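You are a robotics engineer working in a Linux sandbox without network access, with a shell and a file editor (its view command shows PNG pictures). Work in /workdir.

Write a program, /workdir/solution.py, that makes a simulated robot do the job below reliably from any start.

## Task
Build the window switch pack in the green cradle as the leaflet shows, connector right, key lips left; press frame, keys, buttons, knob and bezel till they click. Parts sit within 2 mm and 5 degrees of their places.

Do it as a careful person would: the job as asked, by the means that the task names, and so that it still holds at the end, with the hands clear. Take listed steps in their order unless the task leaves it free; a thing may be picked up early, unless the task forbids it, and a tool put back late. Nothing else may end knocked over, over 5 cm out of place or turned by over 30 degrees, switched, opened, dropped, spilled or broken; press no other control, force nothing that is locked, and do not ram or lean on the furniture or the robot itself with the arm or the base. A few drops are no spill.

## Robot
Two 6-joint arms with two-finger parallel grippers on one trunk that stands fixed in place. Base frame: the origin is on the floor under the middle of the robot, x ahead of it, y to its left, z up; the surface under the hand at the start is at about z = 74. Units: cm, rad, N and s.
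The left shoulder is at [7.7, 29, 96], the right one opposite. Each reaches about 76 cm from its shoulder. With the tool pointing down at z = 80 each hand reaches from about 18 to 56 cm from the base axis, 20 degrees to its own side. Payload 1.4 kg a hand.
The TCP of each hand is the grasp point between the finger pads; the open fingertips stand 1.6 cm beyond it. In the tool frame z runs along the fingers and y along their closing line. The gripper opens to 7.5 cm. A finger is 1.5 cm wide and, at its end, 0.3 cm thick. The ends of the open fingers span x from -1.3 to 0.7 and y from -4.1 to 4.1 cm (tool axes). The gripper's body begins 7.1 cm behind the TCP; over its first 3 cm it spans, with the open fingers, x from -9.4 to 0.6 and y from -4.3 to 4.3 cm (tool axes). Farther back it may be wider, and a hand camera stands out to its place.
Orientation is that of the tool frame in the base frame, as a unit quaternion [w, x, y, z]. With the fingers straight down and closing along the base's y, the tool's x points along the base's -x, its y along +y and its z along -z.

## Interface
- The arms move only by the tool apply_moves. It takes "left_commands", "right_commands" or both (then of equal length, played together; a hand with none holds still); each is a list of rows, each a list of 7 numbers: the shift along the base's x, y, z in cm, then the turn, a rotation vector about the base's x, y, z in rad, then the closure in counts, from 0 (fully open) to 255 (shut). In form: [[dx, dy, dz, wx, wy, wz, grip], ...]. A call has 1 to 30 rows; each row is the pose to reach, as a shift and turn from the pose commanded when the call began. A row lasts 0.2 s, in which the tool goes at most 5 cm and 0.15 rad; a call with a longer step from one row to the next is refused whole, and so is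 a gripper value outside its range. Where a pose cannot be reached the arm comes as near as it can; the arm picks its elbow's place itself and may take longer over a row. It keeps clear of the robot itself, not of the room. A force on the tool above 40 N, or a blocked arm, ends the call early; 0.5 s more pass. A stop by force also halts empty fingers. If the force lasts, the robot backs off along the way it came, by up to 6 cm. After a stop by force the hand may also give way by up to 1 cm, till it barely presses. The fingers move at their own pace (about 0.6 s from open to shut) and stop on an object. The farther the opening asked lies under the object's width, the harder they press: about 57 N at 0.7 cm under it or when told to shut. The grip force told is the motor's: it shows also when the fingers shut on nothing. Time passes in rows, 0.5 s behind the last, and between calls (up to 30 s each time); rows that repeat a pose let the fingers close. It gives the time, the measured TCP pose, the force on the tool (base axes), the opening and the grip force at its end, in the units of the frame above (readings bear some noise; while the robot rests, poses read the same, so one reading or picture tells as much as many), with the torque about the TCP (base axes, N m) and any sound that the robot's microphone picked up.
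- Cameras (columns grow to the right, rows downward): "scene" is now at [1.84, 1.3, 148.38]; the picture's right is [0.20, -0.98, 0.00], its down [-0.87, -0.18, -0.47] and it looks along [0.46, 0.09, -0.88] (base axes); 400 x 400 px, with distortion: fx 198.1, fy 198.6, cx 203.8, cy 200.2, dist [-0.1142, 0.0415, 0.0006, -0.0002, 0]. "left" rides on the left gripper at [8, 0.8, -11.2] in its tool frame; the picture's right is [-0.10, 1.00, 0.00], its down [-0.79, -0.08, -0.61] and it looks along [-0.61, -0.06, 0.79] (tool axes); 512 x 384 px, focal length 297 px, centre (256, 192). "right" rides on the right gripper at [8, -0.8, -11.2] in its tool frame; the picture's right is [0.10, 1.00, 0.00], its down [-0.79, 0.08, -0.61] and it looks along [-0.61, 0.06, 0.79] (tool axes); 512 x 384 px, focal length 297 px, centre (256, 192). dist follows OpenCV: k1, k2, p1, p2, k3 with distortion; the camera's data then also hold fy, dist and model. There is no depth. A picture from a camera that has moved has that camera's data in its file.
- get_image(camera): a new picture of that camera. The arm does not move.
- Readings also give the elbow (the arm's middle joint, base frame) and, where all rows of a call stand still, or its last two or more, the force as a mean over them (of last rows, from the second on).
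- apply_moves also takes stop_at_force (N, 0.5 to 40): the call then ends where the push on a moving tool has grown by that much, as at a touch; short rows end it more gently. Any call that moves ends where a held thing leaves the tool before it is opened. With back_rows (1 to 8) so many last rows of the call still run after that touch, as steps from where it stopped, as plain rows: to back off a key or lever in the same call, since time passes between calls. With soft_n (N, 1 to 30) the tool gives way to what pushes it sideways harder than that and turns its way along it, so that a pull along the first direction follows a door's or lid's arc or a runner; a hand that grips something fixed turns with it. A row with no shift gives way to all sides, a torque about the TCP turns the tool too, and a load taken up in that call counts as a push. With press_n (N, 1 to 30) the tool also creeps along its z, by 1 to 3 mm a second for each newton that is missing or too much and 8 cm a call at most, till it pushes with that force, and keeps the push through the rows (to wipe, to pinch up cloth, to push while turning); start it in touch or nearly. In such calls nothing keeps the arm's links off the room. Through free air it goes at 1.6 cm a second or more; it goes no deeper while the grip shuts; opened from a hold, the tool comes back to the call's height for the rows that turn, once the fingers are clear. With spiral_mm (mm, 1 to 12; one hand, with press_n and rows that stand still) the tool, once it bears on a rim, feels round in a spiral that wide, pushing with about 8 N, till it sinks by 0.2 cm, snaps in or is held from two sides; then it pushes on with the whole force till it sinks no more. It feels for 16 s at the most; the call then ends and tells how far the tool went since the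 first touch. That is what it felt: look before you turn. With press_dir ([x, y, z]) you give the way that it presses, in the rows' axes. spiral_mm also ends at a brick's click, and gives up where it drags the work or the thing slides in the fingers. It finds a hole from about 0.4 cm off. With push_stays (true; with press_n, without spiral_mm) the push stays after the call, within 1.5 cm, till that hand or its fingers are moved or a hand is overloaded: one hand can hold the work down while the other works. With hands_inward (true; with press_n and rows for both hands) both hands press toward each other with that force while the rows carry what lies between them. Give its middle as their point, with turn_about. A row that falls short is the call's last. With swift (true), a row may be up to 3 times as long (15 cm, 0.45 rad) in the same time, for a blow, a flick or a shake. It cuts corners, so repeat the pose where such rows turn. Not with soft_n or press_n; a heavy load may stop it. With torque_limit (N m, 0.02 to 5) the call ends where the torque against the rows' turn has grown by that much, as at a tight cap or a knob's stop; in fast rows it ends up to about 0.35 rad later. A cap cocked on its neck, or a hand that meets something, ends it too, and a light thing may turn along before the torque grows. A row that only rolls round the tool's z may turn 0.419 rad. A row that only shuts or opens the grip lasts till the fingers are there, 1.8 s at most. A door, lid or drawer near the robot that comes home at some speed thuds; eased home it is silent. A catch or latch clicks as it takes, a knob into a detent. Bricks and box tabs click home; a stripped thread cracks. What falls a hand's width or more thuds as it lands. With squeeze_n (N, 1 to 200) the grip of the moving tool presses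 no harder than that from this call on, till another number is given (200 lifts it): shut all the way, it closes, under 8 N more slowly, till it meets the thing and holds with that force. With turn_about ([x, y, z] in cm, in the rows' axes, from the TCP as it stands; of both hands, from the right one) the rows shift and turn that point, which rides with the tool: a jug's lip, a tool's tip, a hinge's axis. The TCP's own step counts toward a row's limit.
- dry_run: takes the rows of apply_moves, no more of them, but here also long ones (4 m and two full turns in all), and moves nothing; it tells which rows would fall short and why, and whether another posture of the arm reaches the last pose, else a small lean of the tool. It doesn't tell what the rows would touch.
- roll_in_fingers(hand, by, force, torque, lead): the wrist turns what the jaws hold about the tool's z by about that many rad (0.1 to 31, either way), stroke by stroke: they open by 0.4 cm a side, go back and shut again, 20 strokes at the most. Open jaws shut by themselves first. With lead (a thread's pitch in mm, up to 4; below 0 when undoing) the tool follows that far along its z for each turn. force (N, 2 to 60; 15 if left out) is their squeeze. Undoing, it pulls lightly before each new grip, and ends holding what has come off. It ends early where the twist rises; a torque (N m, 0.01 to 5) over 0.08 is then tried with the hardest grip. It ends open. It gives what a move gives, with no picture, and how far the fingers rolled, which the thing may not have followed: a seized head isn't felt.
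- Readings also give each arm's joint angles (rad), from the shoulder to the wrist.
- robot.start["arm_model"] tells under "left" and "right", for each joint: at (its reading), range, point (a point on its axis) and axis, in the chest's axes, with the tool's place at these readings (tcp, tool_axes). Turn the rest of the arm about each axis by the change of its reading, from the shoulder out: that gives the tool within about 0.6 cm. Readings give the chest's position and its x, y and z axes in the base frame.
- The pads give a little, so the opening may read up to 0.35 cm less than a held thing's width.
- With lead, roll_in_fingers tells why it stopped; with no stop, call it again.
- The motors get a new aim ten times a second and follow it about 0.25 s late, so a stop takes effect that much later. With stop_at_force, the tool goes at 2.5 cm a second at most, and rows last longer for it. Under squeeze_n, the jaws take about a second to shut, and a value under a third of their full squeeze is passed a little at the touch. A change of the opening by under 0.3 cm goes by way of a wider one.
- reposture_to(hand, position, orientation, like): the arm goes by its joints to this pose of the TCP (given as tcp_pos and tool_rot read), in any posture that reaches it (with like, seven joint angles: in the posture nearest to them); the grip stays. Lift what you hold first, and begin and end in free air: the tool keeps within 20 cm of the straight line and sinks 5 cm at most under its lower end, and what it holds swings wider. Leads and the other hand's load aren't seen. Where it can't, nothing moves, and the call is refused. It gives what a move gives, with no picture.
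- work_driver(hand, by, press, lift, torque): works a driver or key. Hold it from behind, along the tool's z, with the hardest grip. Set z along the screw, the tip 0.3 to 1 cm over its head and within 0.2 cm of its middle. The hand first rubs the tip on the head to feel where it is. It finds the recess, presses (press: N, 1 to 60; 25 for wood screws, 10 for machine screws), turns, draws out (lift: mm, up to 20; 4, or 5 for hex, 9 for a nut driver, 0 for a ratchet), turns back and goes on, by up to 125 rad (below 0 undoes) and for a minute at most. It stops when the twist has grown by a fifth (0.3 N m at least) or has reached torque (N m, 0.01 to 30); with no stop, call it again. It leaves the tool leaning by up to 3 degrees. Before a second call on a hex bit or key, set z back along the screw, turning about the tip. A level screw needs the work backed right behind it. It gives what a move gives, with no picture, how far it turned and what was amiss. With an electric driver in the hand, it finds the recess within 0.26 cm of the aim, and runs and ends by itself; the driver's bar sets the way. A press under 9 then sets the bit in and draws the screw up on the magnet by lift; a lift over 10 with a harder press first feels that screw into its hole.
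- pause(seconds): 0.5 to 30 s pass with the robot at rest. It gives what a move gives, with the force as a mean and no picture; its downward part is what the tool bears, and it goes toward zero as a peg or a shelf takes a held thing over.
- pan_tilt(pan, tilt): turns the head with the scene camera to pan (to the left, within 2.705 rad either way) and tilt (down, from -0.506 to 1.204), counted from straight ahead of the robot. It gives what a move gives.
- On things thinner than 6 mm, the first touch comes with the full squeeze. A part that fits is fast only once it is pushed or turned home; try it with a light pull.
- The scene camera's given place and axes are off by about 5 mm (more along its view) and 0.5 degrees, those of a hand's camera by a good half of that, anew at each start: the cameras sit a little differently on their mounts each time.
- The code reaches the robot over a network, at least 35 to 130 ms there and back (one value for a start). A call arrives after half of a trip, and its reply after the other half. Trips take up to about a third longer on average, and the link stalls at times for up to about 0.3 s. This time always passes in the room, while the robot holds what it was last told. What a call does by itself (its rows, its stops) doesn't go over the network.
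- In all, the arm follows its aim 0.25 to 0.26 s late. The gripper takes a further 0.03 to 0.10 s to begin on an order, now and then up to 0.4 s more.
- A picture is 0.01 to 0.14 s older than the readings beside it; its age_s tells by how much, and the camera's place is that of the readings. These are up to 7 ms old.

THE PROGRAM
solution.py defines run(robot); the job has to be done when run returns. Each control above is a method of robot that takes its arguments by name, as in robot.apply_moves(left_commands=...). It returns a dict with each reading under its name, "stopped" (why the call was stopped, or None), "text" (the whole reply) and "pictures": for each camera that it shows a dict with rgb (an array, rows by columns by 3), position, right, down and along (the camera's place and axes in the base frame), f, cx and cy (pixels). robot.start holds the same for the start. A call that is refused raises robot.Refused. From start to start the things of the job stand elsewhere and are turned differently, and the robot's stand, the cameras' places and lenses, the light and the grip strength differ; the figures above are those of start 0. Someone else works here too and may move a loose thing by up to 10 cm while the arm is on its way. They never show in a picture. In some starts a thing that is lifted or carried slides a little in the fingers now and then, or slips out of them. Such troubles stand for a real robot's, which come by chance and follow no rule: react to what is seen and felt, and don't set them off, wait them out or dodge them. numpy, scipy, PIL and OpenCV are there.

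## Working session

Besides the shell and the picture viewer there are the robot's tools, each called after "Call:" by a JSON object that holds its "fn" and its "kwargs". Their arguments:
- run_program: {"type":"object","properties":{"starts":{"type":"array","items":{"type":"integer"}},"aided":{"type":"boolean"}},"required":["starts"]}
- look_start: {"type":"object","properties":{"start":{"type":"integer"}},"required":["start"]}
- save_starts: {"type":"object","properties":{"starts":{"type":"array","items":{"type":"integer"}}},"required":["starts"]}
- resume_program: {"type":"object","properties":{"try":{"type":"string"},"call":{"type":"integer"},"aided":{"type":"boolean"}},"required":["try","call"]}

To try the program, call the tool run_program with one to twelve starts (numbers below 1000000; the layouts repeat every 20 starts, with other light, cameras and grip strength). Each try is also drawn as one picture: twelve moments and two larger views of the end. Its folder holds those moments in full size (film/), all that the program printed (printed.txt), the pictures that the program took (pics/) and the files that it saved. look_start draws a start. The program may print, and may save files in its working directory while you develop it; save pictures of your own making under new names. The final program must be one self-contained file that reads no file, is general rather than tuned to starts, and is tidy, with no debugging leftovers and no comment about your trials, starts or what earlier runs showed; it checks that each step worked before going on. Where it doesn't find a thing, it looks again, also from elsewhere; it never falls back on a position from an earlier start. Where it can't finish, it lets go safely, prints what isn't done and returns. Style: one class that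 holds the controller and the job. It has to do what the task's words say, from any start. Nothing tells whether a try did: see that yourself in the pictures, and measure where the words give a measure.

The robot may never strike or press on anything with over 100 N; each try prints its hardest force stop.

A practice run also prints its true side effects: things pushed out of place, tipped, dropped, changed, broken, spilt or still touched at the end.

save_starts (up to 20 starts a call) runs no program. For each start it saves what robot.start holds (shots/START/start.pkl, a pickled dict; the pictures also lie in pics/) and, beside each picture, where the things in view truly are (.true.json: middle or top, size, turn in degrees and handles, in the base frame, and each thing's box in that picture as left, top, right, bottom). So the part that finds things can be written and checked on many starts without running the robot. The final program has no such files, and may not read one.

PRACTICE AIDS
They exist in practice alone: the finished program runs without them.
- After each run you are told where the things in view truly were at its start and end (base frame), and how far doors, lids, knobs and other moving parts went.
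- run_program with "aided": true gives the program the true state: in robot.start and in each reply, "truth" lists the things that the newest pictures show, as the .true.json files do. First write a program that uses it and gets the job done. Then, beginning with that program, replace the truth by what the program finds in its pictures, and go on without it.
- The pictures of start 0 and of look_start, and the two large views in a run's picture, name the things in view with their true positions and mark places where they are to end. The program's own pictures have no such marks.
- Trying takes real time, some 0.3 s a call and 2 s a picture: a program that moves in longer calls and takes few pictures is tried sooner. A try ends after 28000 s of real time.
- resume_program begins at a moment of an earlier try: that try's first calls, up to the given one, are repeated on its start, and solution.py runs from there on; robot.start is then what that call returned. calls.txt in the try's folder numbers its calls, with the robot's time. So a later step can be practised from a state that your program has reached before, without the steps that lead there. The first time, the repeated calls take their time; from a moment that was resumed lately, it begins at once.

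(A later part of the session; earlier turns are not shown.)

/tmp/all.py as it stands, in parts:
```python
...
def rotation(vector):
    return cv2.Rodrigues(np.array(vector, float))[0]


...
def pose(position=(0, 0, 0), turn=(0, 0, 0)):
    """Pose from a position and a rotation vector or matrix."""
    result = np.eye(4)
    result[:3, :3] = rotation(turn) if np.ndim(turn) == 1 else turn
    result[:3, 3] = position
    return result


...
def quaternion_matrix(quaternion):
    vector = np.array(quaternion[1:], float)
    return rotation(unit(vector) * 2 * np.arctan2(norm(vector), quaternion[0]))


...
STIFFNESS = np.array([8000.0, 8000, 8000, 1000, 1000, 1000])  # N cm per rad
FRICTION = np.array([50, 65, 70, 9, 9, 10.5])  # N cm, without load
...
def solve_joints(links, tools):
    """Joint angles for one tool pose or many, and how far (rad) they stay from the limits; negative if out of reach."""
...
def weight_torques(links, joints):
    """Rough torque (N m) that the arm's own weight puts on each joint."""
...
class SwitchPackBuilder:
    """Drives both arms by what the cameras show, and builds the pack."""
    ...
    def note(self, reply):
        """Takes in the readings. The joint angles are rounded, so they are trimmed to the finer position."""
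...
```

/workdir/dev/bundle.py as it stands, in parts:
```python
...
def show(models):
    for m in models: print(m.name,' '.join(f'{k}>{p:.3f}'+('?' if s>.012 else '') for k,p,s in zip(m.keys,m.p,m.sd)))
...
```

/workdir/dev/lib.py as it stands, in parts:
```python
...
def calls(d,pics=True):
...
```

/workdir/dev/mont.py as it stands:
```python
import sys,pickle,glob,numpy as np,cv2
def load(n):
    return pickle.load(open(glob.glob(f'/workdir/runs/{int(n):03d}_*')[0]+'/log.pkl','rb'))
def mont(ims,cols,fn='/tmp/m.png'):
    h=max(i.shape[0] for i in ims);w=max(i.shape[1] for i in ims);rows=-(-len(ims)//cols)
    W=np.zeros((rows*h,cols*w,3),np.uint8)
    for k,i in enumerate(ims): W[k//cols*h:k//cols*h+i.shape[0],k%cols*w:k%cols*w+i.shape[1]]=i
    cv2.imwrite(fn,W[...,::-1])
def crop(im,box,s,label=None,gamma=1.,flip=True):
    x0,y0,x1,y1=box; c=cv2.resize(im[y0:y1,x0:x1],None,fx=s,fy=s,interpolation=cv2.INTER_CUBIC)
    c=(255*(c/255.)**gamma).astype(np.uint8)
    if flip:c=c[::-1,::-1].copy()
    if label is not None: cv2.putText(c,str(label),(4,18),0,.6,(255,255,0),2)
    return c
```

```bash
cd /workdir; ls runs | tail -30; sed -n 1,200p runs/014_start10/log.txt | cut -c1-230 | tail -120
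```

```text
002_start1
003_start1
004_start1
005_start1
006_start1
007_start7
008_start7
009_start1
009_start7
010_start0
010_start1
010_start3
011_start20
011_start21
012_start10
012_start15
012_start16
012_start19
012_start2
012_start3
012_start5
012_start6
012_start8
013_start0
014_start10
   settle#57 [-0.4 -0.2 -1.6] 4 [-0.6 -0.4 -1.3] 1.1
 look#63 t=130.4 cpu=0.4 l[-0.3  0.  -0.8 -0.1  0.  -0. ] r[ 0.6  0.4  0.3 -0.   0.1  0.1] *cra0.75 *hou0.67 boa0.49 sil0.24 held[-0. -0. -0. -0. -0.  0.]
   settle#63 [-0.2  0.  -1.7] 1.5
   settle#63 [-0.2  0.  -1.7] 2 [-0.5 -0.1 -1.2] 0.7
 look#67 t=133.3 cpu=0.4 l[-0.2  0.  -0.9 -0.1 -0.   0. ] r[0.5 0.3 0.3 0.  0.2 0. ] *cra0.75 *hou0.68 boa0.50 sil0.23 held[-0. -0. -0.  0.  0.  0.]
   settle#67 [-0.3  0.2 -1.8] 1.3
sunk [-0.4 -1.5  1.9 -0.5  0.3 -0. ]
press 2 70 [ 1.1 -0.8  0.9 -0.2 -0.  -0. ] 1.9
 look#72 t=137.9 cpu=0.5 l[-0.2  0.1 -1.  -0.1 -0.   0. ] r[ 0.4  0.4  0.2  0.   0.3 -0. ] *hou0.75 boa0.46 sil0.22 held[ 0.   0.  -0.   0.1 -0.1  0.1]
seen [ 0.  -0.2  1.6 -0.2 -0.   0.1] ([46.0, -35.2, 75.7], -90.0, 0, [74.8, 76.6])
 look#76 t=141.9 cpu=0.5 l[-0.2  0.4 -0.7 -0.1  0.  -0. ] r[ 0.7 -0.   0.2  0.1  0.1  0. ] *hou0.80 boa0.45 kno0.35
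BUILT housing [ 0.1  0.   1.5  0.1 -0.  -0. ] 0.8 ([46.0, -35.2, 75.7], -90.0, 0, [74.8, 76.6])
===== board 76
plan board@[-20.    0.9   1.3]-9/0 s0.45x157 ('right', 10, 0.5, False)
 look#79 t=151.1 cpu=0.1 r[ 0.3  0.5 -0.3 -0.2  0.2 -0.1] *boa0.94 rai0.51
   + new pad@[-21.9  -8.7   1.2]1/0 s0.89x169 e0.00 m0.00
   stock cpu=0.8
   settle#80 [-3.4 -0.5 -4.1] 1 [-0.6  0.3 -3.7] 0.5
   settle#82 [-1.3 -1.9 -4.1] 1 [-0.   1.4 -3.8] 0.8
 look#86 t=160.6 cpu=0.2 r[ 0.7  0.4  0.2 -0.   0.2 -0. ] *boa0.88 held[ 0.7 -0.1  0.6 -0.4 -0.1 -0.3]
gap 4.28 4.4
 look#91 t=174.7 cpu=0.5 l[-0.2 -0.4 -0.5 -0.1  0.1  0. ] r[ 0.1  0.2  0.  -0.   0.2  0. ] *cra0.87 *hou0.65 *boa0.85 kno0.51 held[-0.2 -0.  -0.3  0.   0.   0. ]
   settle#92 [-1.4 -0.1 -3.3] 0.9
 look#94 t=177.5 cpu=0.5 l[-0.2 -0.3 -0.4 -0.1  0.  -0.1] r[ 1.  -0.1 -0.1 -0.1  0.2  0. ] *cra0.80 *hou0.42 *boa0.75 held[-0.   0.   0.  -0.1  0.1  0. ]
   settle#94 [-0.8 -0.8 -3.7] 3.1
   settle#95 [-1.1 -0.2 -2.6] 4 [-1.9 -0.3 -3.8] 1.0
 look#101 t=184.1 cpu=0.5 l[-0.5 -0.4 -0.2 -0.   0.1 -0.1] r[ 0.  -0.1  0.2 -0.3  0.2 -0.1] *cra0.80 *hou0.45 *boa0.80 held[ 0.1 -0.   0.1  0.  -0.   0. ]
   settle#101 [-1.5  0.9 -4. ] 2.1
   settle#102 [-2.1  0.  -3.2] 1 [-1.7 -0.2 -3.8] 0.9
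 look#105 t=187.4 cpu=0.5 l[-0.3 -0.4 -0.1 -0.  -0.  -0.1] r[-0.6 -0.1  0.  -0.2  0.3 -0.1] *cra0.81 *hou0.47 *boa0.77 held[ 0.  0.  0.  0.  0. -0.]
   settle#105 [-1.1  0.7 -4. ] 2.2
   settle#106 [-1.6  0.6 -3. ] 1 [-1.9  0.5 -3.6] 1.0
 look#109 t=190.7 cpu=0.6 l[-0.3 -0.6 -0.2 -0.1 -0.   0. ] r[ 0.2 -0.2 -0.2 -0.   0.1  0. ] *cra0.80 *hou0.45 *boa0.77 held[-0. -0. -0. -0.  0.  0.]
   settle#109 [-1.3  0.1 -3.9] 1.6
sunk [ 0.  -0.  12.7 -0.3  0.   0. ]
press 2 112 [-1.2  0.2 11.4 -0.2  0.   0.2] 12.9
 look#114 t=195.8 cpu=0.5 l[-0.3 -0.5 -0.  -0.1 -0.  -0. ] r[ 0.1  0.1  0.5 -0.3  0.2  0. ] hou0.45 *boa0.75 held[-0.   0.  -0.1 -0.   0.  -0. ]
seen [ 0.2  0.4 11.9 -0.4 -0.1  0.1] ([46.0, -34.5, 76.4], -90.0, 0, [76.3, 76.5])
 look#118 t=199.9 cpu=0.6 l[-0.1 -0.6  0.1 -0.1 -0.   0. ] r[ 0.3  0.4  0.6 -0.1  0.1 -0. ] *boa0.90 kno0.34
BUILT board [-0.4  0.3  2.3 -0.   0.1  0.7] 0.9 ([46.0, -34.5, 75.5], -90.0, 0, [75.4, 75.6])
===== pad 118
plan pad@[-22.   -8.7   1.2]1/0 s0.00x0 ('right', 10, 0.4, False)
 look#121 t=209.4 cpu=0.2 r[-0.2 -0.3  0.1  0.  -0.1  0. ] kno0.08 *pad0.92
   - lost knob@[-17.4 -18.5   0.7]-180/90 s0.08x15
   stock cpu=1.8
   settle#122 [-0.6 -0.9 -2. ] 0.6
   settle#123 [-0.5 -0.9 -1.8] 0.6
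 look#126 t=217.9 cpu=0.2 r[ 0.   0.1  0.5 -0.  -0.   0. ] *pad0.71 held[ 0.4 -0.1  0.6 -0.  -0.1 -0.1]
gap 4.28 4.44
 look#131 t=233.7 cpu=0.6 l[-0.3 -0.  -0.  -0.1  0.1 -0.1] r[ 0.1  0.3 -0.  -0.1  0.2  0. ] *cra0.82 *hou0.63 *pad0.74 held[-0.8  0.  -0.3 -0.2 -0.3 -0. ]
   settle#132 [-1.  -0.7 -1.5] 1 [-0.8  0.2 -1.4] 0.5
 look#135 t=237.7 cpu=0.5 l[-0.4 -0.1 -0.1 -0.1  0.1 -0.2] r[ 0.4  0.2  0.5 -0.3  0.2 -0.1] *cra0.83 *hou0.48 boa0.46 *pad0.82 held[ 0.  -0.  -0.  -0.1 -0.1  0.1]
   settle#135 [-0.2  0.4 -2.3] 2.2
   settle#136 [-1.7 -0.1 -2. ] 1 [-1.8  0.  -3.1] 0.7
 look#139 t=240.8 cpu=0.5 l[-0.3  0.1 -0.2 -0.   0.  -0.2] r[-0.1 -0.4 -0.  -0.3  0.3 -0.1] *cra0.83 *hou0.53 boa0.60 *pad0.81 held[ 0.  -0.   0.1  0.  -0.  -0.1]
   settle#139 [-1.3  0.3 -2.8] 0.6
sunk [-0.2 -0.9 10.  -0.4  0.1  0.2]
press 2 142 [-0.9 -0.5  8.5 -0.2  0.   0.1] 10.0
 look#144 t=245.9 cpu=0.6 l[-0.1 -0.  -0.1 -0.  -0.1 -0.1] r[-0.2  0.   0.6 -0.4  0.4 -0. ] hou0.50 boa0.45 *pad0.78 held[-0.   0.  -0.  -0.1 -0.   0. ]
seen [-0.2 -0.1  8.9 -0.4  0.   0.3] ([46.0, -34.5, 76.5], -90.0, 0, [76.3, 76.7])
 look#148 t=250.1 cpu=0.7 l[-0.2  0.1  0.1 -0.  -0.  -0.1] r[ 0.3  0.1  0.6 -0.1  0.2 -0. ] *pad0.95
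BUILT pad [-0.4 -0.6  1.5 -0.2  0.   0.3] 0.95 ([45.9, -34.5, 75.8], -90.0, 0, [75.6, 76.0])
===== frame 148
plan frame@[-21.2 -15.4   0.8]2/0 s0.00x0 ('right', 10, 0.4, False)
 look#151 t=259.1 cpu=0.1 r[-0.3  0.   0.2  0.  -0.1 -0.1] rai0.57 *fra0.82
   stock cpu=2.6
   settle#152 [ 0.6 -0.1 -0.3] 0.3
   settle#153 [ 0.2 -0.5 -0. ] 0.3
 look#156 t=268.4 cpu=0.1 r[-0.   7.2 -0.4  0.3  0.4  0.2] *fra0.73 held[-0.4 -0.1  0.8  0.1 -0.1 -0.2]
gap 4.9 5.04
 look#161 t=283.8 cpu=0.7 l[-0.1 -0.3 -0.  -0.  -0.  -0.1] r[ 0.4  0.2 -0.1 -0.3  0.2  0. ] *cra0.89 *hou0.93 *fra0.66 held[ 0.   0.  -0.1 -0.   0.  -0. ]
   settle#162 [ 0.4 -0.8  0.6] 4 [ 0.2 -0.3  0.2] 0.7
 look#168 t=291.3 cpu=0.6 l[ 0.  -0.5 -0.3 -0.1 -0.1 -0. ] r[-0.3 -0.1 -0.  -0.2  0.3 -0.1] *cra0.91 *hou0.88 *fra0.69 pad0.53 held[ 0.   0.  -0.   0.1 -0.   0. ]
   settle#168 [ 0.7  0.5 -0.1] 1.8
   settle#168 [ 0.7  0.5 -0.1] 1 [ 0.5 -0.   0.3] 0.8
 look#171 t=293.2 cpu=0.6 l[-0.2 -0.4 -0.  -0.  -0.1 -0. ] r[ 0.1  0.4  0.  -0.3  0.4  0. ] *cra0.91 *hou0.91 *fra0.68 pad0.56 held[ 0.  0.  0. -0. -0.  0.]
   settle#171 [ 0.4 -0.1 -0.1] 0.9
sunk [-0.2 -1.9  7.3 -0.9  0.  -0.4]
   ! 173 apply_moves {'heard': 'snap'}
press 2 174 [-0.3 -0.2  2.  -0.2  0.  -0.1] 3.3
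press 6 176 [-0.1 -0.4  1.4 -0.2  0.  -0.2] 3.2
press 11 178 [ 0.8 -1.1  0.6 -0.4 -0.  -0.4] 3.1
press 17 180 [ 0.7 -2.9 -1.1 -0.6  0.1 -0.4] 2.9
press 24 182 [-0.7 -5.2 -3.9 -1.1  0.1 -0.2] 2.8
 look#184 t=313.2 cpu=0.7 l[ 0.  -0.7 -0.3 -0.  -0.1  0. ] r[-0.3  0.1  0.4 -0.1  0.3 -0.2] *fra0.74 pad0.39 held[-0.1  0.  -0.1  0.1 -0.  -0. ]
seen [ 0.3  0.4  2.3  0.1 -0.  -0.2] ([46.0, -34.5, 76.7], -90.0, 0, [76.0, 77.4])
 look#188 t=317.5 cpu=0.7 l[-0.2 -0.7 -0.1 -0.   0.  -0. ] r[ 0.3  0.1  0.6 -0.1  0.3 -0.1] *fra0.83
BUILT frame [ 0.   0.2  2.4  0.2  0.  -0.1] 0.83 ([46.0, -34.5, 76.7], -90.0, 0, [76.0, 77.4])
===== pusher 188
plan pusher@[  0.2 -14.9  -0.1]125/2 s0.97x73 ('right', 9, 0.4, False)
plan pusher@[10.8 -9.5 -0. ]101/0 s0.00x0 ('right', 10, 0.5, False)
plan pusher@[ 19.6 -21.2  -0. ]63/0 s0.00x0 ('right', 10, 0.5, False)
plan pusher@[ 28.4 -16.8  -0. ]-160/0 s0.00x0 ('right', 10, 0.5, False)
 look#191 t=326.8 cpu=0.3 r[ 0.   0.1  0.2 -0.2  0.2  0. ] *pus0.88 bez0.56 sil0.40 kno0.59
   - lost silver key@[10.9 -1.  -0. ]-1/0 s0.40x32
   stock cpu=1.2
   settle#192 [-0.5 -0.2 -0.7] 0.3
   settle#193 [ 0.2 -0.4 -0.8] 0.3
 look#196 t=334.8 cpu=0.3 r[-0.1 -0.3  0.4 -0.2  0.2 -0. ] *pus0.70 held[ 0.7  0.2  0.7  0.   0.5 -0.1]
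gap 0.68 0.8
 look#202 t=351.6 cpu=0.3 l[-0.  0. -0.  0. -0. -0.] r[-1.2  0.2  0.4  0.3  0.3 -0. ] *cra0.78 *pus0.70 hou0.42 *fra0.90 held[ 0.1 -0.1 -0.1  0.1  0.2 -0. ]
   settle#203 [-1.2 -0.8 -0.7] 1 [-0.2 -0.1 -0.3] 0.3
 look#206 t=355.3 cpu=0.3 l[ 0.  0. -0.  0. -0. -0.] r[-0.  -0.3  0.7  0.3  0.  -0.1] *cra0.79 *pus0.62 hou0.59 *fra0.88 held[-0.4  0.  -0.3 -0.  -0.4 -0. ]
   settle#206 [-0.4  1.9 -1.4] 3.7
   settle#206 [-0.4  1.9 -1.4] 3 [-0.5  0.2 -1.3] 0.5
 look#211 t=359.2 cpu=0.3 l[ 0.  0. -0.  0. -0. -0.] r[-0.  -0.5  0.3  0.2  0.   0. ] *cra0.77 *pus0.63 *fra0.90 held[-0.3 -0.  -0.2 -0.   0.   0. ]
   settle#211 [-0.3  1.3 -1.7] 2.6
   settle#211 [-0.3  1.3 -1.7] 4 [ 0.   0.1 -1.1] 1.1
 look#217 t=364.2 cpu=0.3 l[-0. -0.  0.  0. -0. -0.] r[-0.1 -0.3  0.5  0.2  0.1 -0. ] *cra0.77 *pus0.45 *fra0.87 held[0. 0. 0. 0. 0. 0.]
 look#219 t=364.2 cpu=0.3 l[ 0. -0.  0.  0.  0. -0.] r[-0.1 -0.3  0.4  0.1  0.1 -0. ] *cra0.77 *pus0.53 hou0.53 *fra0.88 held[-3.3  2.   3.1 -0.   2.8 -0.6]
Traceback (most recent call last):
  File "solution.py", line 1790, in run
    point=b.insert(plan,step);L('sunk',b.rel(arm,step))
  File "solution.py", line 1720, in insert
    self.check_hold(arm, self.arms, guides, 0.3)
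    ~~~~~~~~~~~~~~~^^^^^^^^^^^^^^^^^^^^^^^^^^^^^
  File "solution.py", line 1630, in check_hold
    raise Setback(f"the {thing.kind} has slipped")
<run_path>.Setback: the pusher has slipped
```

```bash
cd /workdir/dev; cat show.py; cat replay.py; cat lib.py
```

```text
"show.py run start call[:kind[:zoom]] ... : crops of the pictures of those looks, around the named (or held) thing; suffix + overlays edges"
from lib import *
C=calls(rundir(sys.argv[1],sys.argv[2]),False);ims=[];S=int(os.environ.get('S',380))
for a in sys.argv[3:]:
    ov=a.endswith('+');a=a.rstrip('+').split(':');i=[i for i,c in enumerate(C) if c[0]=='mark' and c[1]['tag']=='look' and c[1]['n']>=int(a[0])][0];m=C[i][1]
    th=[t for t in m['things'] if (t['kind'].startswith(a[1]) if len(a)>1 and a[1] else t['held'])];th=min(th,key=lambda t:norm(t['pose'][:3,3]-m['bench'][:3,3])-99*t['held']) if th else None
    for c,cam in zip(C[i-len(m['cams']):i],m['cams']):
        p=list(c[2]['pictures'].values())[0];im=cv2.imread(p['file']);v=Record(focal=p['f'],centre=np.array([255.5,191.5]))
        if th:
            sh=SHAPES[th['kind']];px,d=project(v,moved(th['pose'],(sh.low+sh.high)/2),cam);r=(float(a[2]) if len(a)>2 else norm(sh.high-sh.low)*.5+.8)*297/d
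        else: px,r=np.array([256,192.]),256
        k=S/2/r;M=np.array([[-k,0,S/2+k*px[0]],[0,-k,S/2+k*px[1]]]);o=u8(cv2.warpAffine(im,M,(S,S),flags=cv2.INTER_CUBIC).astype(float),float(os.environ.get('G',.75)))
        if ov:
            v.local=cam;v.parent=None;v.usable=np.ones((384,512),np.float32);sc=[node(t['pose'],shape=SHAPES[t['kind']]) for t in m['things']]
            for t in sc:
                q=probes(v,t,sc)
                for x,dd in zip(q.pixel,q.along) if q else []: cv2.line(o,*[tuple(((M@np.r_[x+s*dd*.22,1])*16).astype(int)) for s in(1,-1)],(0,0,255),1,cv2.LINE_AA,4)
        cv2.putText(o,str(m['n']),(3,15),0,.5,(0,255,255));ims.append(o)
w=min(len(ims),1560//S);ims+=[0*ims[0]]*(-len(ims)%w);cv2.imwrite('/tmp/m.png',np.vstack([np.hstack(ims[i:i+w]) for i in range(0,len(ims),w)]))
"replays the looks of a run offline"
from lib import *
os.chdir('/tmp');exec(open('/workdir/dev/tap.py').read());os.chdir('/workdir/dev')
def replay(run,s,stock=True,log=None):
    global L
    L=log or (lambda *a:0)
    C=calls(rundir(run,s))
    class R:
        start=C[0][2];n=0;t=0
        def mark(s,*a,**k):pass
        def get_image(s,camera): return s.next.pop(0)
    r=R();b=Dev(r);b.withdraw=lambda a:0;r.next=[];b.truth={};b.C=C
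    for c in C:
        for t in (c[2] or {}).get('truth',[]):
            if t['name'] in NAMES: b.truth.setdefault((NAMES[t['name']],)+tuple(np.round(t['centre'][:2],1)),t)
    for i,c in enumerate(C[1:],1):
        if c[0]=='get_image':
            r.next.append(c[2]);r.n=c[2]['n']
            if 'scene' in c[2]['pictures']:
                if b.bench is None: b.find_bench()
                r.next=[]
        elif c[0]=='mark':
            if c[1]['tag']=='look':
                for a,m in zip(b.arms,c[1]['arms']): a.lead=m['lead'];a.opening=m['opening']
                arms=[b.arms['right' in p['pictures']] for p in r.next]
                v=b.look(arms,[b.cradle] if len(b.sightings)<8 else [])
                survey=i+1<len(C) and C[i+1][1].get('tag')=='stock'
                if survey and stock: b.take_stock(v[0])
                yield b,v[0],survey
        elif c[0]!='dry_run': b.note(c[2])
import glob,pickle,sys,time,json,os
os.environ['OMP_NUM_THREADS']=os.environ['OPENBLAS_NUM_THREADS']='1'
SRC=''.join(open(f).read() for f in sorted(glob.glob('/workdir/dev/src/*.py')));open('/tmp/all.py','w').write(SRC)
exec(compile(SRC,'/tmp/all.py','exec'))
from mont import mont,crop
np.set_printoptions(precision=2,suppress=True,linewidth=190)
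def rundir(n,s=None): return sorted(glob.glob(f'/workdir/runs/{int(n):03d}_start'+('*' if s is None else str(s))))[0]
def u8(im,gamma=1): return np.clip(255*(np.maximum(im,0)/255)**gamma,0,255).astype(np.uint8)
def draw(view,found,s=2,box=None,gamma=.7,flip=True):
    im=cv2.resize(u8(view.image,gamma),None,fx=s,fy=s,interpolation=cv2.INTER_CUBIC); allp=[]
    for p in found:
        if not p or p.view is not view: continue
        px=project(view,moved(world(p.thing),p.points))[0]; allp.append(px)
        for a,d,m,w in zip(px,p.along,p.miss,p.score):
            c=(0,255,0) if abs(m)<.5 and w>.5 else (255,255,0) if abs(m)<1 and w>.5 else (255,0,0)
            cv2.line(im,tuple((((a-d*.25+.5)*s-.5)*16).astype(int)),tuple((((a+d*.25+.5)*s-.5)*16).astype(int)),c,1,cv2.LINE_AA,4)
    if box=='auto':
        P=np.vstack(allp); box=np.r_[np.maximum(P.min(0)-10,0),P.max(0)+10].astype(int)
    if box is not None: im=im[int(box[1]*s):int(box[3]*s),int(box[0]*s):int(box[2]*s)]
    return im[::-1,::-1].copy() if flip else im
def calls(d,pics=True):
    f=open(d+'/calls.pkl','rb');out=[];files=sorted(glob.glob(d+'/pics/*.png'),key=lambda x:int(os.path.basename(x).split('_')[0]))[3:]
    while True:
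        try: c=pickle.load(f)
        except Exception: return out
        if c[0]=='get_image':
            for cam,p in c[2]['pictures'].items():
                p['file']=files.pop(0); assert cam in p['file']
                if pics: p['rgb']=cv2.imread(p['file'])[...,::-1]
        out.append(c)
```

View /workdir/start0/pics/000_scene.png

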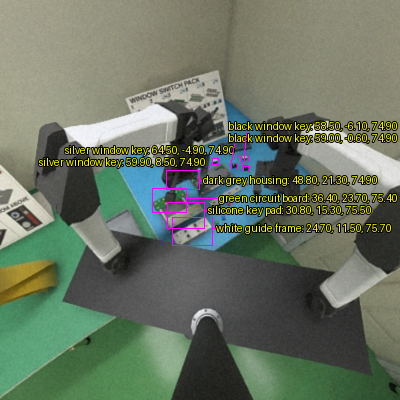

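```bash
cd /workdir/dev; cat > fr.py <<'E'
from lib import *
def data(d):
    C=calls(d,False);st=C[0][2]
    class R: start=st
    st['pictures']={k:v for k,v in st['pictures'].items()}
    b=SwitchPackBuilder(R);out={0:[],1:[]}
    for c in C[1:]:
        if c[0] in('mark','dry_run'):continue
        before=[a.joints.copy() for a in b.arms]
        if c[0]=='get_image': continue
        b.note(c[2])
        for i,a in enumerate(b.arms):
            if c[0]=='reposture_to' and c[1]['hand']==a.name: a.aim=pose(c[1]['position'],quaternion_matrix(c[1]['orientation']))
            rows=c[1].get(a.name+'_commands')
            if rows:
                P=[pose(a.aim[:3,3]+r[:3],rotation(r[3:6])@a.aim[:3,:3]) for r in rows];a.aim=P[-1]
                J=solve_joints(a.links,np.array(P))[0]
                out[i].append(dict(n=c[2]['n'],J=J,q=a.joints.copy(),q0=before[i],tau=weight_torques(a.links,a.joints),z=P[-1][2,3]))
    return out
if __name__=='__main__':
  for d in sys.argv[1:]:
    o=data('/workdir/runs/'+d)
    for i in(0,1):
        for j in (1,2):
            s=''
            for sg in(1,-1):
                r=[(x['J'][-1,j]-x['q'][j],x['tau'][j]) for x in o[i] if len(x['J'])>=5 and sg*(x['J'][-1,j]-x['J'][-5,j])>.004 and sg*(x['q'][j]-x['q0'][j])>.01]
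                if r:
                    r=np.array(r);e=(r[:,0]-sg*(FRICTION[j]+15*abs(r[:,1]))/8000)*1000;s+=f' | {sg:+d} n{len(r)} {e.mean():5.1f}±{e.std():.1f}'
            print(d,i,'j',j+1,s)
E
python3 fr.py 014_start10 013_start0 012_start2 012_start5 012_start8 011_start20 011_start21
```

```text
014_start10 0 j 2  | +1 n6  -5.9±7.4 | -1 n4   0.4±3.6
014_start10 0 j 3  | +1 n4  -6.3±9.2 | -1 n6  -0.9±11.7
014_start10 1 j 2  | +1 n27  -2.5±21.6 | -1 n15  -2.5±4.5
014_start10 1 j 3  | +1 n20  -1.7±15.0 | -1 n17   1.6±9.0
013_start0 0 j 2  | +1 n1  -4.9±0.0
013_start0 0 j 3  | +1 n1  -9.4±0.0
013_start0 1 j 2  | -1 n1   1.0±0.0
013_start0 1 j 3 
012_start2 0 j 2  | +1 n9  -7.2±4.4 | -1 n5   1.7±3.0
012_start2 0 j 3  | +1 n5 -11.3±4.2 | -1 n9   3.1±6.6
012_start2 1 j 2  | +1 n4  -4.4±4.8 | -1 n2   2.6±2.2
012_start2 1 j 3  | -1 n4  -5.7±9.9
012_start5 0 j 2  | -1 n1   0.7±0.0
012_start5 0 j 3 
012_start5 1 j 2  | -1 n1   1.6±0.0
012_start5 1 j 3  | -1 n1   5.1±0.0
012_start8 0 j 2  | +1 n4 -10.9±2.3 | -1 n6   2.3±2.1
012_start8 0 j 3  | +1 n5  -9.5±1.7 | -1 n3   9.8±3.9
012_start8 1 j 2  | +1 n3  -6.9±1.7 | -1 n5   2.5±3.0
012_start8 1 j 3  | +1 n3 -14.6±5.0 | -1 n3   0.5±2.0
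011_start20 0 j 2  | +1 n1  -9.0±0.0 | -1 n2   7.3±1.9
011_start20 0 j 3  | +1 n1 -14.8±0.0 | -1 n1  -1.2±0.0
011_start20 1 j 2  | +1 n1  -2.5±0.0 | -1 n2  -0.1±3.8
011_start20 1 j 3  | +1 n1  -6.0±0.0 | -1 n1 -16.0±0.0
011_start21 0 j 2  | +1 n1  -6.1±0.0 | -1 n2   7.7±2.4
011_start21 0 j 3  | -1 n1   1.7±0.0
011_start21 1 j 2  | +1 n1  -5.5±0.0 | -1 n2   1.8±2.0
011_start21 1 j 3  | +1 n1  -4.9±0.0 | -1 n1  -3.2±0.0
```

```bash
cd /workdir/dev; cat > fr2.py <<'E'
from fr import *
o=data('/workdir/runs/014_start10')
for x in o[1]:
    if x['n']>45: print(x['n'],len(x['J']),'dq',((x['q']-x['q0'])[1:4]*1000).round().astype(int),'aim-q',((x['J'][-1]-x['q'])[1:4]*1000).round().astype(int),'fr',((FRICTION+15*abs(x['tau']))/STIFFNESS*1000)[1:4].round().astype(int)) if len(x['J'])!=3 else 0
E
python3 fr2.py
```

```text
47 21 dq [-1338  1018   317] aim-q [-16   9   8] fr [15 19 11]
49 30 dq [ 910 -262 -465] aim-q [17 15 -8] fr [28 17 11]
52 7 dq [ 20  29 -57] aim-q [ 24  17 -20] fr [28 17 10]
68 5 dq [16  1 -3] aim-q [23 -4  2] fr [28 17 11]
69 5 dq [ 0  4 -9] aim-q [ 27  25 -19] fr [28 17 10]
70 2 dq [-2 -2  4] aim-q [ 2  2 -4] fr [28 17 10]
73 5 dq [0 0 2] aim-q [ 9  0 -2] fr [28 17 10]
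74 7 dq [-56 -38  96] aim-q [-33 -11   6] fr [28 18 10]
78 16 dq [  78  -96 -154] aim-q [ 27   3 -11] fr [29 18 11]
80 6 dq [ 35  15 -54] aim-q [ 23  11 -12] fr [30 18 11]
82 4 dq [ 22   0 -12] aim-q [ 18   4 -13] fr [30 18 11]
84 5 dq [1 0 1] aim-q [ 6  2 -4] fr [30 18 11]
85 5 dq [-19 -22  49] aim-q [-39  -7   0] fr [30 18 11]
87 19 dq [-998  359  626] aim-q [-14 -19   7] fr [16 19 11]
89 24 dq [ 843 -142 -587] aim-q [16 15 -9] fr [27 17  9]
92 8 dq [ 40   8 -48] aim-q [16 15 -9] fr [28 17  9]
95 4 dq [-6  3 -3] aim-q [-36  19 -13] fr [28 17  9]
102 5 dq [-4  3 -4] aim-q [-36  16 -14] fr [27 17  9]
106 5 dq [-2  1  1] aim-q [-34  13  -4] fr [27 17  9]
110 4 dq [ 2  0 -1] aim-q [26 -4  1] fr [27 17  9]
111 8 dq [ 2  3 -7] aim-q [ 50  33 -36] fr [27 17  9]
112 2 dq [-3 -1  3] aim-q [ 3  1 -3] fr [27 17  9]
115 5 dq [-1 -1 -5] aim-q [12  3  5] fr [27 17  9]
116 7 dq [-60 -38  97] aim-q [-31 -13   8] fr [27 18  9]
120 16 dq [-114  255 -233] aim-q [20  8 -6] fr [25 17 11]
122 6 dq [ 34  19 -55] aim-q [ 16  13 -11] fr [25 17 11]
123 5 dq [ 26  16 -49] aim-q [20  6 -2] fr [25 17 11]
124 5 dq [-1  1 -1] aim-q [ 9  4 -3] fr [25 17 11]
125 5 dq [-29 -22  56] aim-q [-32  -6   1] fr [25 17 11]
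127 21 dq [-730 -107  837] aim-q [-17 -16  10] fr [16 19 11]
129 30 dq [ 839 -159 -559] aim-q [ 15  18 -13] fr [27 18  9]
132 8 dq [ 38  11 -50] aim-q [ 16  19 -16] fr [28 17  9]
136 4 dq [-12  18 -18] aim-q [-29   8  -5] fr [27 17  9]
140 5 dq [ 8  0 -1] aim-q [21 -3  1] fr [27 17  9]
141 7 dq [ 2  4 -9] aim-q [ 44  28 -26] fr [27 17  9]
142 2 dq [-3 -1  3] aim-q [ 3  1 -3] fr [27 17  9]
145 5 dq [-1  0 14] aim-q [ 12   2 -15] fr [27 17  9]
146 7 dq [-57 -44 101] aim-q [-34  -8   4] fr [27 18  9]
150 16 dq [-294  557 -397] aim-q [ 14  11 -10] fr [22 16 12]
152 6 dq [ 41  13 -55] aim-q [18  8 -3] fr [22 16 12]
153 6 dq [ 40  12 -49] aim-q [19  6 -5] fr [22 16 12]
154 5 dq [ 0  0 -1] aim-q [ 7  5 -3] fr [22 16 12]
155 5 dq [-44 -15  55] aim-q [-21 -13  10] fr [22 16 12]
157 21 dq [-561 -381  951] aim-q [-19 -22  15] fr [16 19 11]
159 29 dq [ 865 -222 -510] aim-q [18 11 -5] fr [28 18  9]
162 8 dq [  0  60 -76] aim-q [ -9  17 -11] fr [28 17  9]
172 6 dq [16  1  1] aim-q [23 -6  4] fr [28 17  9]
173 8 dq [  7  12 -31] aim-q [ 38  28 -20] fr [28 17  9]
174 2 dq [-3 -2  2] aim-q [ 3  1 -2] fr [28 17  9]
175 8 dq [ 4  2 -6] aim-q [ 56  38 -15] fr [28 17  9]
176 2 dq [-4 -1  3] aim-q [ 4  1 -3] fr [28 17  9]
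177 9 dq [ 6  2 -3] aim-q [ 79  49 -11] fr [28 17  9]
178 2 dq [-5 -3  3] aim-q [ 5  3 -3] fr [28 17  9]
179 11 dq [ 7  8 -5] aim-q [106  60  -5] fr [28 17  9]
180 2 dq [-7 -7  5] aim-q [ 7  7 -6] fr [28 17  9]
181 14 dq [13 10 -6] aim-q [134  75  -1] fr [28 17  9]
182 2 dq [-12 -10   4] aim-q [12 10 -4] fr [28 17  9]
185 5 dq [-1  1  2] aim-q [11  1 -2] fr [28 17  9]
186 7 dq [-59 -38  98] aim-q [-32 -13   7] fr [27 18  9]
190 17 dq [-450  750 -467] aim-q [12  8 -4] fr [19 16 12]
192 6 dq [ 52  19 -79] aim-q [13 10 -7] fr [19 16 12]
193 5 dq [ 42   9 -52] aim-q [10 11 -6] fr [20 15 13]
194 5 dq [ 0  2 -2] aim-q [ 6  3 -2] fr [20 15 13]
195 5 dq [-42 -22  67] aim-q [-28  -8   8] fr [19 16 12]
197 13 dq [-437 -575 1061] aim-q [ -7 -25  10] fr [15 19 11]
200 20 dq [ 848 -241 -501] aim-q [21  5 -5] fr [28 18  9]
203 8 dq [ 29  19 -59] aim-q [ 21  13 -10] fr [28 18 10]
```

```bash
cd /workdir/dev; S=520 G=0.6 python3 show.py 14 10 76:hou:7 114::6 144::5
```

```text
(no output)
```

View /tmp/m.png

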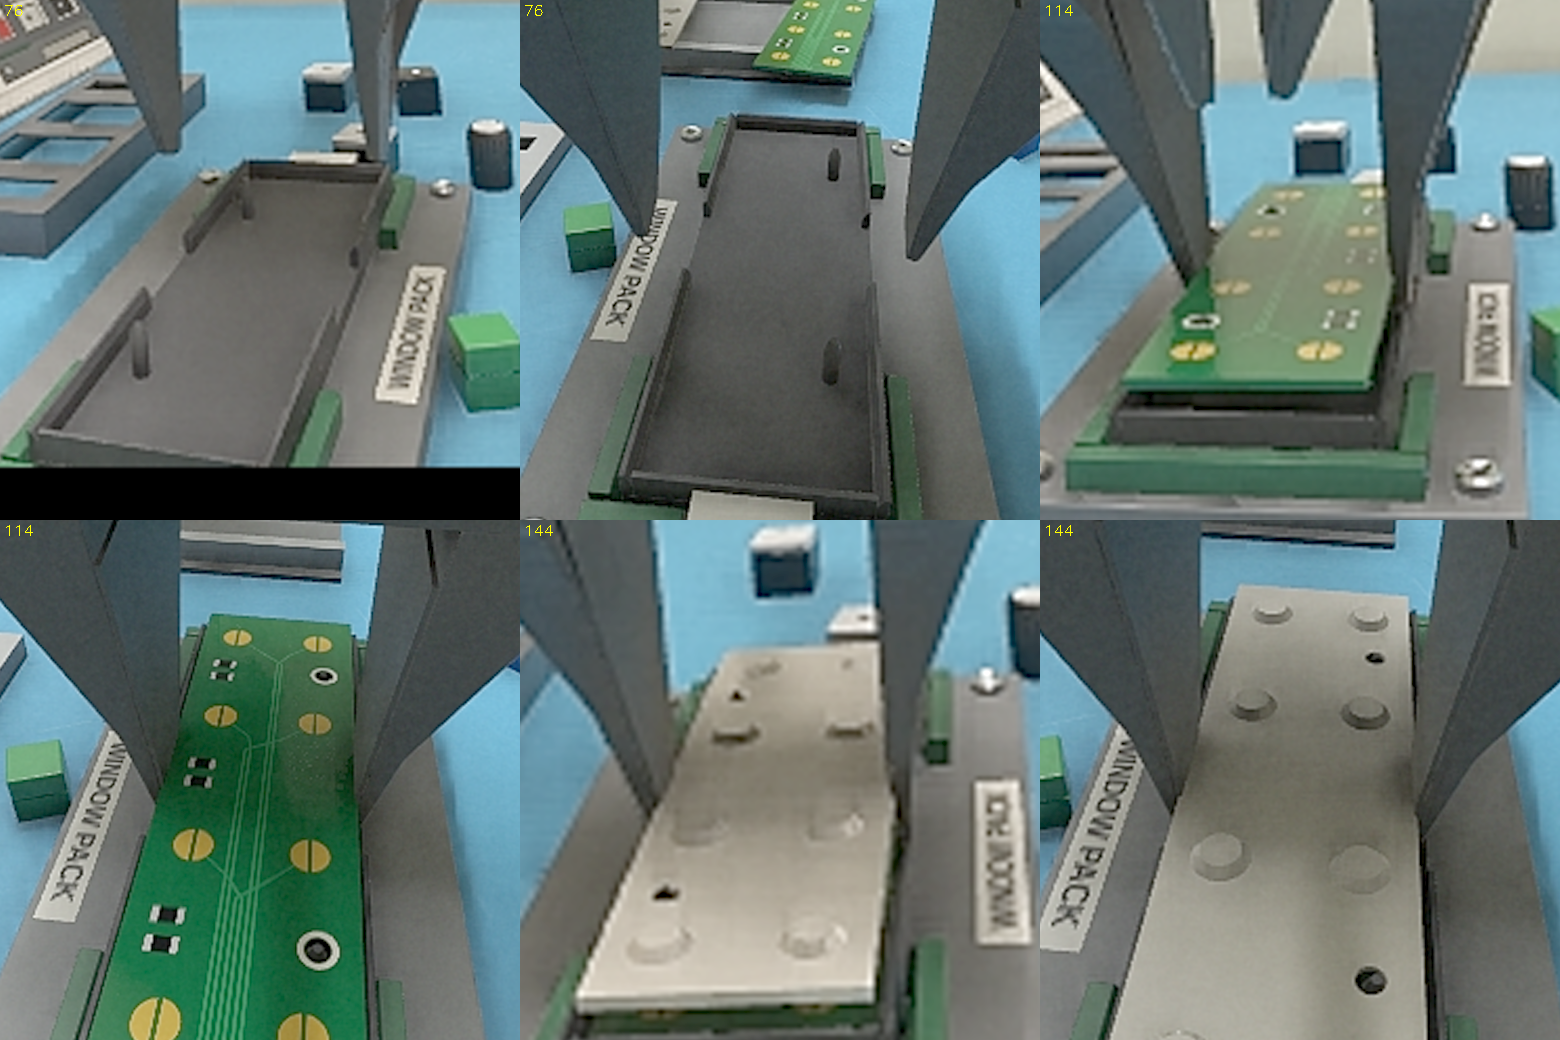

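```bash
cd /workdir/dev; cat > /tmp/a.py <<'E'
import re
s=open('/workdir/dev/show.py').read()
s=s.replace("        k=S/2/r;","        if th and (d<0 or not(0<px[0]<512 and 0<px[1]<384)): continue\n        k=S/2/r;")
open('/workdir/dev/show.py','w').write(s)
E
python3 /tmp/a.py; S=390 G=0.7 python3 show.py 14 10 196 202 211 217 196+ 202+ 211+ 217+
```

```text
(no output)
```

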